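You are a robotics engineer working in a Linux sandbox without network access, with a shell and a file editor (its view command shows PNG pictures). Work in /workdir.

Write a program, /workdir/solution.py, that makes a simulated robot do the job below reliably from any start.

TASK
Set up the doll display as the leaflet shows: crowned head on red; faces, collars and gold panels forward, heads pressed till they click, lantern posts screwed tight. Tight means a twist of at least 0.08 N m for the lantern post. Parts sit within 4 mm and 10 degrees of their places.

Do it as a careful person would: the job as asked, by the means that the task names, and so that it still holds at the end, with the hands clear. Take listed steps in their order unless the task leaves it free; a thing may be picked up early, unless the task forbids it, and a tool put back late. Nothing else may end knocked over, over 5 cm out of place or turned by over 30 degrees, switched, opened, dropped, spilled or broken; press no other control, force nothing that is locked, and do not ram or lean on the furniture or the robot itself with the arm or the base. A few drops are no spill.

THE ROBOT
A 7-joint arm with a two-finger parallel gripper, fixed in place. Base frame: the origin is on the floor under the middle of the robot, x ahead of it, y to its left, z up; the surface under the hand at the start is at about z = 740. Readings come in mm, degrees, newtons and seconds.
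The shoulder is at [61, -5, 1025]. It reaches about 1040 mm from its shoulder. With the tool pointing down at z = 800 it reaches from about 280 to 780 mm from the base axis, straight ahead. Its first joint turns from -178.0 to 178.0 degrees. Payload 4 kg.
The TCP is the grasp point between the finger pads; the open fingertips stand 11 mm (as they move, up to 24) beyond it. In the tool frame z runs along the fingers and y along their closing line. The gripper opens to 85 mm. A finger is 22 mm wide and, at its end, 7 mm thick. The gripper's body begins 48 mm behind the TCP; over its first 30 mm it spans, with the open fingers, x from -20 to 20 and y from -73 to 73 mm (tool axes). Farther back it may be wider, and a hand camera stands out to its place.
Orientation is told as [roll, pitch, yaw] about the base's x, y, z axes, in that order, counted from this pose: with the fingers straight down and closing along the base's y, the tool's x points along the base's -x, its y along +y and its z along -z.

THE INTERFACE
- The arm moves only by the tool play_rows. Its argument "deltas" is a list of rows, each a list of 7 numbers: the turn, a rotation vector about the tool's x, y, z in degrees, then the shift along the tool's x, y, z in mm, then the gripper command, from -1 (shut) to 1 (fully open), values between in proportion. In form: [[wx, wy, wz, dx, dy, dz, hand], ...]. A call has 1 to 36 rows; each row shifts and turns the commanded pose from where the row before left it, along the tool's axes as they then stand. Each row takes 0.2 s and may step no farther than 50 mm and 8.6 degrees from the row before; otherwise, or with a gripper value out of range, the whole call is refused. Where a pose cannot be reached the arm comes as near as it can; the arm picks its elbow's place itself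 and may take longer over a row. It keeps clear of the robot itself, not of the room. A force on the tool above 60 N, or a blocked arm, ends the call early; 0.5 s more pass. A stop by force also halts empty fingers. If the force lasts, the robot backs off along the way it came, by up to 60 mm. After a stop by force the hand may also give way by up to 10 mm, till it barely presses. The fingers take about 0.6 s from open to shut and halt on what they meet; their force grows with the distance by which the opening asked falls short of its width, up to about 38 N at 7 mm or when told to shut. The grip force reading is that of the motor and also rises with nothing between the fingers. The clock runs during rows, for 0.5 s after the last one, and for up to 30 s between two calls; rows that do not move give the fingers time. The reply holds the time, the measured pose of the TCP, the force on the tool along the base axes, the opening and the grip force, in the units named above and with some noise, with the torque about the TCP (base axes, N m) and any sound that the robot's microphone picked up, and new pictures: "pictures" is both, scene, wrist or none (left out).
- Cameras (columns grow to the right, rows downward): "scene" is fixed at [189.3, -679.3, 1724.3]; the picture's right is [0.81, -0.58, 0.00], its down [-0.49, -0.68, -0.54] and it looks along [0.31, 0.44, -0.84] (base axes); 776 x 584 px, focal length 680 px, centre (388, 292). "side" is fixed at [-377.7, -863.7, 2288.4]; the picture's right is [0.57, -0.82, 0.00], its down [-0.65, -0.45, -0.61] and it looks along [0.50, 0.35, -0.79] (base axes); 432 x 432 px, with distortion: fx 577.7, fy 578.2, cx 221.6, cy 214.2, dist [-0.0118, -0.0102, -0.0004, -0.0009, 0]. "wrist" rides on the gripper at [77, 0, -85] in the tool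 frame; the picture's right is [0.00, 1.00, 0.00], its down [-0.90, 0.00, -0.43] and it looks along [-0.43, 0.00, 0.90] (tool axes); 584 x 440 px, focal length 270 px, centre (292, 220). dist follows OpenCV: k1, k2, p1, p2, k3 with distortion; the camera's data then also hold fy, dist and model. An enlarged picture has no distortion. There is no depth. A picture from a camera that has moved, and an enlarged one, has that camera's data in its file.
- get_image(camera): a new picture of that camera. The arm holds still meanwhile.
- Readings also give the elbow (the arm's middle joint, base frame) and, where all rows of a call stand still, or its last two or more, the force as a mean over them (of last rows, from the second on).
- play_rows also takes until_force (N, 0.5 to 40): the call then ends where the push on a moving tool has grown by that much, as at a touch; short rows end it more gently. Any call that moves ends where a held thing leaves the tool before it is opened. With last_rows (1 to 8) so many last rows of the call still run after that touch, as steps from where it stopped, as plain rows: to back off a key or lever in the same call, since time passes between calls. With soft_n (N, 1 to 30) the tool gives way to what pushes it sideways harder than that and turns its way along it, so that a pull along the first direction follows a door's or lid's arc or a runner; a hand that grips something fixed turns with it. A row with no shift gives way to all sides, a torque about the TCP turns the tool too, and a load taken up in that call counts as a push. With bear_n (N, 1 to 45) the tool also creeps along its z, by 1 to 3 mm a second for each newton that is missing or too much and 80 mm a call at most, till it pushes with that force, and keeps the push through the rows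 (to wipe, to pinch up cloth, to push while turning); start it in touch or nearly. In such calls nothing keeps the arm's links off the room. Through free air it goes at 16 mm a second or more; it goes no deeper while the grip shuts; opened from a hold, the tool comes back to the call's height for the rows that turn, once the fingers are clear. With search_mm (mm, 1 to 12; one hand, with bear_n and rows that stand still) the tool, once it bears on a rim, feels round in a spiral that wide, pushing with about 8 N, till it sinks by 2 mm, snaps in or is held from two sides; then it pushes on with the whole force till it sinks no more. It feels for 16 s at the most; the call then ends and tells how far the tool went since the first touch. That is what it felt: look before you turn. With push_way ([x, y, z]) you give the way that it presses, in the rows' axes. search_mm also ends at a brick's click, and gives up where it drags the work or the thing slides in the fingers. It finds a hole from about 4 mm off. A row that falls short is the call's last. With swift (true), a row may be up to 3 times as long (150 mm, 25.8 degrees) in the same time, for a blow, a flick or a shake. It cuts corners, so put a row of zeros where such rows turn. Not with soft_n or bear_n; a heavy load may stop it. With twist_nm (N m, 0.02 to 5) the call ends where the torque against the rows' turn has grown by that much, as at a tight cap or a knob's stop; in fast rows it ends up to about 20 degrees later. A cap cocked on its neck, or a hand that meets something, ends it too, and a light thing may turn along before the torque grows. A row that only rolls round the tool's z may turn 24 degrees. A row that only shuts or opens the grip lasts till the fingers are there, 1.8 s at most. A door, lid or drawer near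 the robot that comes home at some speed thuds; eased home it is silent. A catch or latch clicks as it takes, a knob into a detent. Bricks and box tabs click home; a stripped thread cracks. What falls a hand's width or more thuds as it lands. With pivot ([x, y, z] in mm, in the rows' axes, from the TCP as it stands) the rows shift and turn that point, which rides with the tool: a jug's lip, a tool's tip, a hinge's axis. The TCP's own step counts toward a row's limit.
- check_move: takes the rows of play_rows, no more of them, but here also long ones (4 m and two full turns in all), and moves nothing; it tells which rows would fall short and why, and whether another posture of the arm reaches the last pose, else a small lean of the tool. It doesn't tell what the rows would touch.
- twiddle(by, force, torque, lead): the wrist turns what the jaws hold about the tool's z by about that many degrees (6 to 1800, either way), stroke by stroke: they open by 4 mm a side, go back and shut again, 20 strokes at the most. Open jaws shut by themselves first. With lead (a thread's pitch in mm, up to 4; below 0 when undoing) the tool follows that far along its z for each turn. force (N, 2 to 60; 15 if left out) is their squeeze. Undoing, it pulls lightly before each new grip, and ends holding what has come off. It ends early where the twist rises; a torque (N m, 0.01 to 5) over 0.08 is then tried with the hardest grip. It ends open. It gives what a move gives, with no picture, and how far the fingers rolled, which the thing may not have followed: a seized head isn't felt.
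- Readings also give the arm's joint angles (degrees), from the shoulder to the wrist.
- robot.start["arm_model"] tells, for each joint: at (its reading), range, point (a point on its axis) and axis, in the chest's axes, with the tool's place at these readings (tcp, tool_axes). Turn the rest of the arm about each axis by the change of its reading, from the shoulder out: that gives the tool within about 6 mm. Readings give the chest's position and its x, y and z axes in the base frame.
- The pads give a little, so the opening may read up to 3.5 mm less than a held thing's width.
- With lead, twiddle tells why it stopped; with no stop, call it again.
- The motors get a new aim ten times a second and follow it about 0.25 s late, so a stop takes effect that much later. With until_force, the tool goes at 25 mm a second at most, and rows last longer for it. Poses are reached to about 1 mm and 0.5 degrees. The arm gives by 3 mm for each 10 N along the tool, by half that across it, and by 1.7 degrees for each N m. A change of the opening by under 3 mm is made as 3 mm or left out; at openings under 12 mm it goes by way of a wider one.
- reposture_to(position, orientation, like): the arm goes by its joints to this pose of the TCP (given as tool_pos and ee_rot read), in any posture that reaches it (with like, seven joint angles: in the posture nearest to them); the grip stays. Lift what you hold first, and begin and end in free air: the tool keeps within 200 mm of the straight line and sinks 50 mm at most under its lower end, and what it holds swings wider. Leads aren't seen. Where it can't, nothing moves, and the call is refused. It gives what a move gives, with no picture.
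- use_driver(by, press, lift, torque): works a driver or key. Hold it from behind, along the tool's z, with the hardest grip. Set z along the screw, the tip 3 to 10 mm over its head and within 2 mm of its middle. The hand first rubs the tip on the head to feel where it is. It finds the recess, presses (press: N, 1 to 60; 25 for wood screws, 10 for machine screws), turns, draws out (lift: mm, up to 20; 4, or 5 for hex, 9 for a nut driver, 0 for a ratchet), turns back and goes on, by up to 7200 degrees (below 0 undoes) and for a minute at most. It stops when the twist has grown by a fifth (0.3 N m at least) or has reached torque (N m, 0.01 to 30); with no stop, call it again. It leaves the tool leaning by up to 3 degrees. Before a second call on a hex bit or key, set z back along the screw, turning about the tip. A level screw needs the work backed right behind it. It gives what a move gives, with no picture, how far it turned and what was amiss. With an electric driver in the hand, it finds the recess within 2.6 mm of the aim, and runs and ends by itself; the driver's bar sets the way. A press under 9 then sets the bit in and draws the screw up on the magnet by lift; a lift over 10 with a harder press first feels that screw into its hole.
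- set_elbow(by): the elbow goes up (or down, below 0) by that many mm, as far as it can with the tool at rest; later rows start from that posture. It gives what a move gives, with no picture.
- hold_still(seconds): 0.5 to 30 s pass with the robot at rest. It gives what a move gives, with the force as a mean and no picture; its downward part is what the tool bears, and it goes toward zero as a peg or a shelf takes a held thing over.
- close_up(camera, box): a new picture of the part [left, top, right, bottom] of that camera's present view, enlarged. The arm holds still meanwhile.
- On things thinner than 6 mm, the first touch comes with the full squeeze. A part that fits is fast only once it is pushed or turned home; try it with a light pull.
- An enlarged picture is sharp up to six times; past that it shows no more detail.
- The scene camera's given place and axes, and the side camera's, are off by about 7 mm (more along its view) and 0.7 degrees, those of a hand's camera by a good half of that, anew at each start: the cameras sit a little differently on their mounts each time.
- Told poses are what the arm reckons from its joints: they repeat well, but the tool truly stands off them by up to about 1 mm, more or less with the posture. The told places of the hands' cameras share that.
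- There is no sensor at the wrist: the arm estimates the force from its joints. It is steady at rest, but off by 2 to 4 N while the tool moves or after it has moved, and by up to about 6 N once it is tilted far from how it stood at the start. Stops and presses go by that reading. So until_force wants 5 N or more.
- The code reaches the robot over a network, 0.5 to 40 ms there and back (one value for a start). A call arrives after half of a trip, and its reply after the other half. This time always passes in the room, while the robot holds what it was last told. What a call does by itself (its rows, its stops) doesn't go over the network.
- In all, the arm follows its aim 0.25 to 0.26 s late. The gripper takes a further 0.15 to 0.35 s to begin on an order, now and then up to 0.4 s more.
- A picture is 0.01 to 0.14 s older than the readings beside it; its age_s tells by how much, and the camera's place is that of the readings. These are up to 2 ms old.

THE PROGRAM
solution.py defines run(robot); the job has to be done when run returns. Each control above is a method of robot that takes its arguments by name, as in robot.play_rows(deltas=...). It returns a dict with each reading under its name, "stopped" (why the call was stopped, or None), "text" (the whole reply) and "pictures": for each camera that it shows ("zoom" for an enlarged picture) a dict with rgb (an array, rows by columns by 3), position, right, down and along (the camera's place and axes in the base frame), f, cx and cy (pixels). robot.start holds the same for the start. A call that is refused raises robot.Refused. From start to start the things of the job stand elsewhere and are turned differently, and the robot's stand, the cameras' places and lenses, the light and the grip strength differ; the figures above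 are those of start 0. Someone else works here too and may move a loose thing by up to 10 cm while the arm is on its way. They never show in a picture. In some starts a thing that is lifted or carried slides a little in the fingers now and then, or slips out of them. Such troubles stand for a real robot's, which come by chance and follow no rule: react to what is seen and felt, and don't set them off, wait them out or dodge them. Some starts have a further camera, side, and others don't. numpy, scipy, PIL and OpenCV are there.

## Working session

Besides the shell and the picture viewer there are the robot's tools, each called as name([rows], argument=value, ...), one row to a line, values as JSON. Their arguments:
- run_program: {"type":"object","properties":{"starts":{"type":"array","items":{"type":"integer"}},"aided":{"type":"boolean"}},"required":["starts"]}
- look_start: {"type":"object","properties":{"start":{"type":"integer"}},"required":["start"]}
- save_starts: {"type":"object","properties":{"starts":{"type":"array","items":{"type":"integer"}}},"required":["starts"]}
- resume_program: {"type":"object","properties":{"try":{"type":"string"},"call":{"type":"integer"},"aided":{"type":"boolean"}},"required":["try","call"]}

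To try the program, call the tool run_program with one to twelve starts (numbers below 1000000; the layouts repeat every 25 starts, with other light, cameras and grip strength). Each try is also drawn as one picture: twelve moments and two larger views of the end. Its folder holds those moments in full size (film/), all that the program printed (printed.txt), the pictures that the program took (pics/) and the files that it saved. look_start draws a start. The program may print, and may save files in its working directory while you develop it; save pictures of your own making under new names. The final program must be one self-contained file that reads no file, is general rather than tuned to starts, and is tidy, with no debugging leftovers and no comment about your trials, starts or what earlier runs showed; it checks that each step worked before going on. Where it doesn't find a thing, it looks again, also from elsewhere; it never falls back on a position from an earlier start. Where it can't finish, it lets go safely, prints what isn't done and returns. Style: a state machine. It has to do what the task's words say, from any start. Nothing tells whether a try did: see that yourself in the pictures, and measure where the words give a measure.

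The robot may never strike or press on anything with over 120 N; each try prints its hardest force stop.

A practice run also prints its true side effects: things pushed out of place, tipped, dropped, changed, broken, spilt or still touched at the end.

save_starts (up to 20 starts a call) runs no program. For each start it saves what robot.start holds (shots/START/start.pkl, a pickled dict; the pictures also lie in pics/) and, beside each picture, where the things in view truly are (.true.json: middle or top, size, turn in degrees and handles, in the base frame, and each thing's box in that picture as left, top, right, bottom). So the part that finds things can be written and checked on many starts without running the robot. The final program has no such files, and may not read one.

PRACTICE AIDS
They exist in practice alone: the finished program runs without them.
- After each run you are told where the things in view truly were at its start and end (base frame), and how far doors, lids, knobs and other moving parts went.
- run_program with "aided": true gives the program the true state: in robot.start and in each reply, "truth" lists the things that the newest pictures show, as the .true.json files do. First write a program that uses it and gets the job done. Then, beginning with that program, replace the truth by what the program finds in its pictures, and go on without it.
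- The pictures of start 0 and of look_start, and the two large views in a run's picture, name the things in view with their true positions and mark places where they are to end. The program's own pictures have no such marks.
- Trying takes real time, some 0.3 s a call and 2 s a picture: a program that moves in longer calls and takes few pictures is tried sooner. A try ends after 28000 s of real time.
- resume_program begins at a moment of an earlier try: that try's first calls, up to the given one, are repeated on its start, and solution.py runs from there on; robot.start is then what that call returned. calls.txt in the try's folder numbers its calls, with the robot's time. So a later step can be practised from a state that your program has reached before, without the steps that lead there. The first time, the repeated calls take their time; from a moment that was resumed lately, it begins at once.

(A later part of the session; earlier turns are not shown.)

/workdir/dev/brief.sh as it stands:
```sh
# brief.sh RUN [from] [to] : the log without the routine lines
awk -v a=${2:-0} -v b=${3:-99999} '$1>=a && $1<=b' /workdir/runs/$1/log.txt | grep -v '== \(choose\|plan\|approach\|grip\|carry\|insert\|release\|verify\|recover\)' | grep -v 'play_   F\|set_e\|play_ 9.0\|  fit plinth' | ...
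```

View /tmp/s.png

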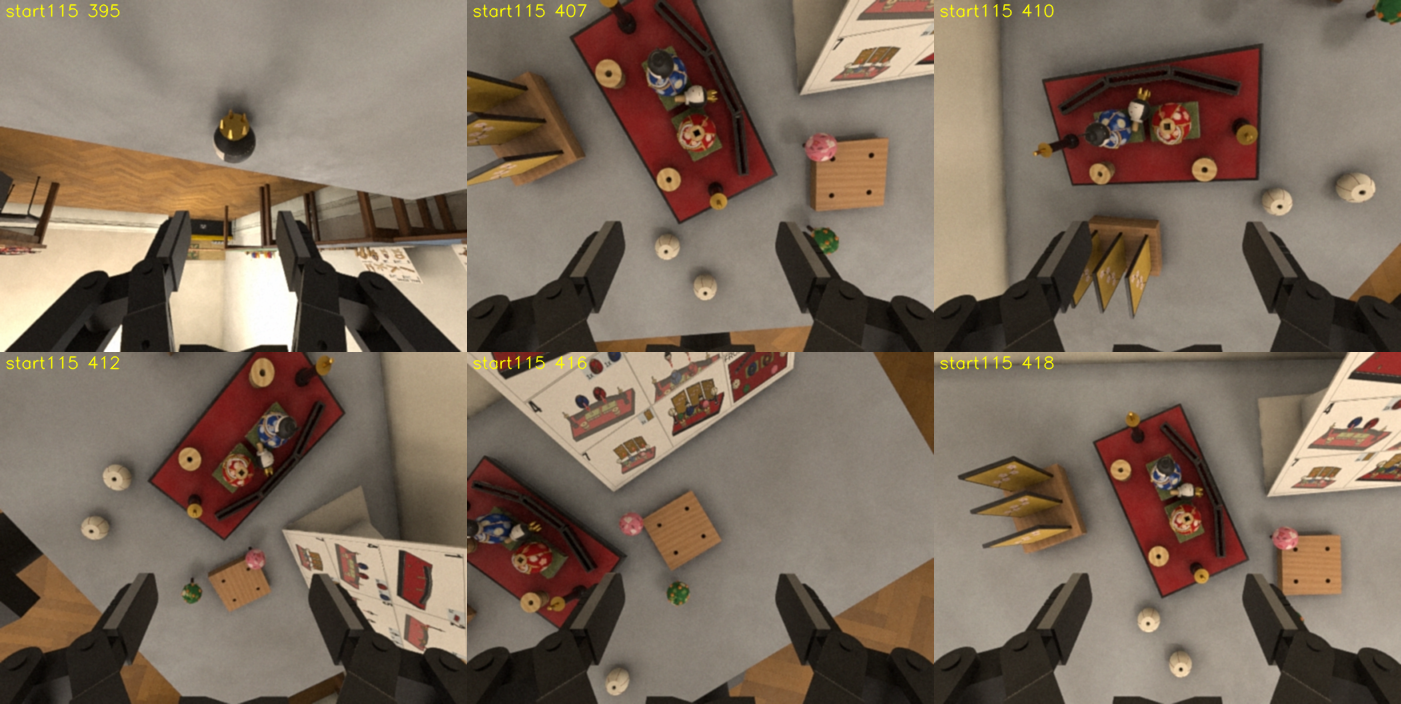

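```bash
cd /workdir; n=$(grep -n "== plan screen panel" runs/031_start123/log.txt | sed -n 1p | cut -d: -f1); tail -n +$n runs/031_start123/log.txt | awk '$1>=560' | grep -v '== \(choose\|plan\|approach\|grip\|carry\|insert\|release\|verify\|recover\)' | grep -v 'play_   F\|set_e\|play_ 9.0\|fit plinth\|fit rack' | sed -e 's/stopped in row.*//; s/Tz [-0-9.]* //; s/  */ /g; s/\[ /[/g; s/play_ //' | cut -c1-140 | head -90
```

```text
 561 876 == slot_in screen panel
 561 876 !! Trouble('there is no room to lean it') 
 562 878 plan rack w 5.8 gaps (27.8, 27.8) cost 0.3 tilt 0 0 cpu 0.0
 564 883 == slot_in screen panel
 567 885 7.0 [-23. 4.3 48.9 0.7 15.5 -0.3] F [0.4, 0.0, 2.3] gap 6.5 q3 -23.8 
 570 888 7.0 [-28.6 2.6 45.3 0.3 15.1 0.2] F [-1.2, -1.0, 0.2] gap 6.1 q3 -23.6 
 573 891 7.0 [-21.9 0.6 44.7 0.2 14.5 -0.1] F [0.1, 0.8, -0.4] gap 6.1 q3 -23.3 
 576 894 7.0 [-25.6 3.5 42.9 0.3 14.9 0.2] F [-1.3, -0.2, -0.5] gap 6.1 q3 -23.4 
 579 897 7.0 [-21.7 -0.5 43. 0. 14.8 -0.2] F [-0.4, 0.8, -0.6] gap 6.1 q3 -23.4 
 582 900 7.0 [-23.4 4.2 42.4 0.2 15.1 0.2] F [-1.5, 0.3, 0.7] gap 6.5 q3 -23.5 
 585 903 7.0 [-20.8 -1.6 42.1 0.1 14.9 -0.3] F [0.4, 0.5, 1.6] gap 6.1 q3 -23.4 
 586 906 !! Trouble('it did not go into its place') 
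 586 906 plan rack w 5.8 gaps (27.8, 27.8) cost 0.4 tilt 15 0 cpu 0.0
 588 908 == slot_in screen panel
 591 909 7.0 [-20.5 0.5 40.4 0. 15.1 -0.2] F [-0.9, 1.1, -0.6] gap 6.1 q3 -23.5 
 594 912 7.0 [-22.1 1.3 39.7 0.1 14.8 -0.1] F [-0.6, 0.2, 1.0] gap 6.1 q3 -23.3 
 597 915 7.0 [-22.5 -1. 40. -0.3 15.1 -0.1] F [-2.0, 0.2, 1.4] gap 6.1 q3 -23.5 
 600 918 7.0 [-22.2 4.4 39.8 0.5 15. 0.1] F [-0.5, -0.9, 1.0] gap 6.1 q3 -23.4 
 603 921 7.0 [-23.3 -1.9 39.6 0.1 15.1 -0.1] F [1.0, -1.1, 1.5] gap 6.1 q3 -23.5 
 606 925 7.0 [-22.3 4.7 39.7 0.3 15. -0. ] F [-1.9, -1.5, 0.6] gap 6.1 q3 -23.3 
 609 929 7.0 [-23.5 -4.2 39.2 -0.3 14.9 -0. ] F [1.1, -0.7, 0.4] gap 6.1 q3 -23.4 
 610 931 !! Trouble('it did not go into its place') 
 610 931 plan rack w 5.8 gaps (27.8, 27.8) cost 0.3 tilt 15 0 cpu 0.0
 612 933 == slot_in screen panel
 615 935 7.0 [-21.2 -0.5 39.5 -0.2 14.6 -0.1] F [-0.9, -1.2, -1.3] gap 6.1 q3 -23.2 
 618 938 7.0 [-22.8 1.5 39.5 0.3 15. 0.3] F [0.5, -1.4, -0.6] gap 6.1 q3 -23.5 
 621 941 7.0 [-22.5 -1.2 39.4 -0.3 14.8 -0. ] F [1.7, -1.4, 0.1] gap 6.1 q3 -23.3 
 623 944 7.0 [-22.1 2.5 39.7 -0. 15.1 0. ] F [-1.0, -0.5, 0.1] gap 6.1 q3 -23.4 
 626 948 7.0 [-22.4 -1.9 39.5 -0.3 15. -0. ] F [1.3, 0.7, 0.1] gap 6.1 q3 -23.4 
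 629 951 7.0 [-22.8 5.2 39.6 0.6 15.2 0. ] F [-0.5, -1.4, 0.1] gap 6.1 q3 -23.4 
 631 953 7.0 [-21.2 -2.3 39.2 0. 14.7 -0.1] F [-0.2, 0.8, -0.3] gap 6.1 q3 -23.3 
 632 956 !! Trouble('it did not go into its place') 
 632 956 plan rack w 5.8 gaps (27.8, 27.8) cost 0.3 tilt 15 0 cpu 0.0
 634 958 == slot_in screen panel
 637 960 7.0 [-20.8 1.3 40. -0.1 15.1 -0.1] F [-1.2, -0.1, 1.1] gap 6.1 q3 -23.4 
 640 964 7.0 [-22.5 0.8 39. 0. 14.8 -0.1] F [0.4, -1.1, -0.8] gap 6.1 q3 -23.2 
 643 967 7.0 [-22.9 -0.8 39.3 0.1 14.9 0. ] F [1.0, -0.8, -0.1] gap 6.1 q3 -23.3 
 646 970 7.0 [-22.5 3.4 39.2 0.4 14.9 0.1] F [-0.8, 0.1, 0.5] gap 6.1 q3 -23.3 
 649 973 7.0 [-23.6 -1.4 39.1 -0.1 14.9 0. ] F [0.0, -0.1, 1.1] gap 6.1 q3 -23.3 
 652 976 7.0 [-23. 3.9 39.4 0.3 15.3 0.1] F [-1.2, -1.9, -0.6] gap 6.1 q3 -23.4 
 655 979 7.0 [-23.7 -2.5 39.2 -0. 15.1 0. ] F [0.0, -1.0, -0.3] gap 6.1 q3 -23.4 
 656 982 !! Trouble('it did not go into its place') 
 656 982 plan rack w 5.8 gaps (27.8, 27.8) cost 0.3 tilt 15 0 cpu 0.0
 658 983 == slot_in screen panel
 660 984 7.0 [-22.3 -0.7 39.3 0. 15. -0. ] F [-0.3, -1.2, 2.5] gap 6.1 q3 -23.4 
 663 988 7.0 [-21.2 3. 38.9 0.3 14.6 0. ] F [-0.4, -1.2, 0.1] gap 6.1 q3 -23.1 
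 666 992 7.0 [-22.8 -1.8 39. -0.3 14.9 -0.1] F [1.0, -0.6, 0.7] gap 6.1 q3 -23.3 
 669 996 7.0 [-20.4 2.9 40. 0. 15. -0. ] F [0.1, -1.0, 0.8] gap 6.1 q3 -23.3 
 672 1000 7.0 [-24.3 -1.9 39. -0.1 15.3 -0. ] F [0.2, -1.4, -0.4] gap 6.1 q3 -23.5 
 675 1003 7.0 [-21.5 3.7 38.8 0. 14.6 -0. ] F [-2.0, -1.8, -1.0] gap 6.1 q3 -23.0 
 678 1006 7.0 [-23.8 -2.9 39.1 0. 15.4 -0. ] F [-0.1, -1.0, -0.2] gap 6.1 q3 -23.5 
 679 1009 !! Trouble('it did not go into its place') 
 679 1009 plan rack w 5.8 gaps (27.8, 27.8) cost 0.3 tilt 15 0 cpu 0.0
 681 1011 == slot_in screen panel
 683 1012 7.0 [-21.7 0.3 38.8 0.2 14.6 0.1] F [0.2, -1.1, 0.6] gap 6.1 q3 -23.2 
 686 1015 7.0 [-23.6 1.8 38.4 0.3 14.8 0. ] F [-0.8, -1.0, 0.3] gap 6.1 q3 -23.2 
 689 1018 7.0 [-23.9 -1.2 38.8 0. 15.2 -0. ] F [1.8, -0.7, 1.2] gap 6.1 q3 -23.4 
 692 1022 7.0 [-23. 3.1 39.2 0.3 15.2 0. ] F [0.8, -2.3, 1.0] gap 6.1 q3 -23.4 
 694 1024 7.0 [-21.7 -1.6 39.2 0.1 14.9 0.1] F [0.7, -0.5, 1.8] gap 6.1 q3 -23.4 
 697 1027 7.0 [-23.4 4.4 38.6 0.7 14.9 0.1] F [-0.7, -1.5, -0.2] gap 6.1 q3 -23.3 
 700 1030 7.0 [-23.8 -3.1 38.6 -0.2 15.1 -0.1] F [0.7, -1.9, 0.3] gap 6.1 q3 -23.4 
 701 1033 !! Trouble('it did not go into its place') 
 701 1033 plan rack w 5.8 gaps (27.8, 27.8) cost 0.3 tilt 15 0 cpu 0.0
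 703 1035 == slot_in screen panel
 706 1037 7.0 [-22.6 -0.2 38.6 0. 14.8 -0.1] F [-0.5, -1.8, 0.6] gap 6.1 q3 -23.3 
 709 1040 7.0 [-21.6 2.1 41.3 0.2 14.8 0. ] F [-1.5, 0.8, 0.9] gap 6.1 q3 -23.2 
 711 1042 7.0 [-21.3 -0.4 41.8 0.2 15. -0.1] F [0.3, 0.7, 0.2] gap 6.1 q3 -23.4 
 714 1045 7.0 [-20.9 2.4 41.1 0.1 14.6 0. ] F [1.2, 0.5, 1.0] gap 6.1 q3 -23.1 
 717 1048 7.0 [-21.5 -1.8 41.4 0. 15.2 -0.1] F [2.6, 0.9, 0.7] gap 6.1 q3 -23.5 
 720 1050 7.0 [-21.4 2.9 40.9 0.1 14.8 0. ] F [0.3, 0.5, -0.7] gap 6.1 q3 -23.2 
 723 1053 7.0 [-22.3 -2.9 41. -0.2 15.1 0.1] F [0.7, -0.4, 0.2] gap 6.1 q3 -23.5 
 724 1056 !! Trouble('it did not go into its place') 
 724 1056 == give_up screen panel
 726 1058 7.0 [-110.7 -192.6 24.3 -0.5 15. -0.1] F [0.8, -2.0, 0.0] gap 6.1 q3 -26.9 
 728 1062 == report screen panel
 728 1062 end real 1214 cpu 61
```

```bash
cd /workdir && wc -l src/*.py
```

```text
   270 src/a_geometry.py
   296 src/b_parts.py
   150 src/c_arm.py
   530 src/d_vision.py
   275 src/e_plan.py
   609 src/f_task.py
  2130 total
```

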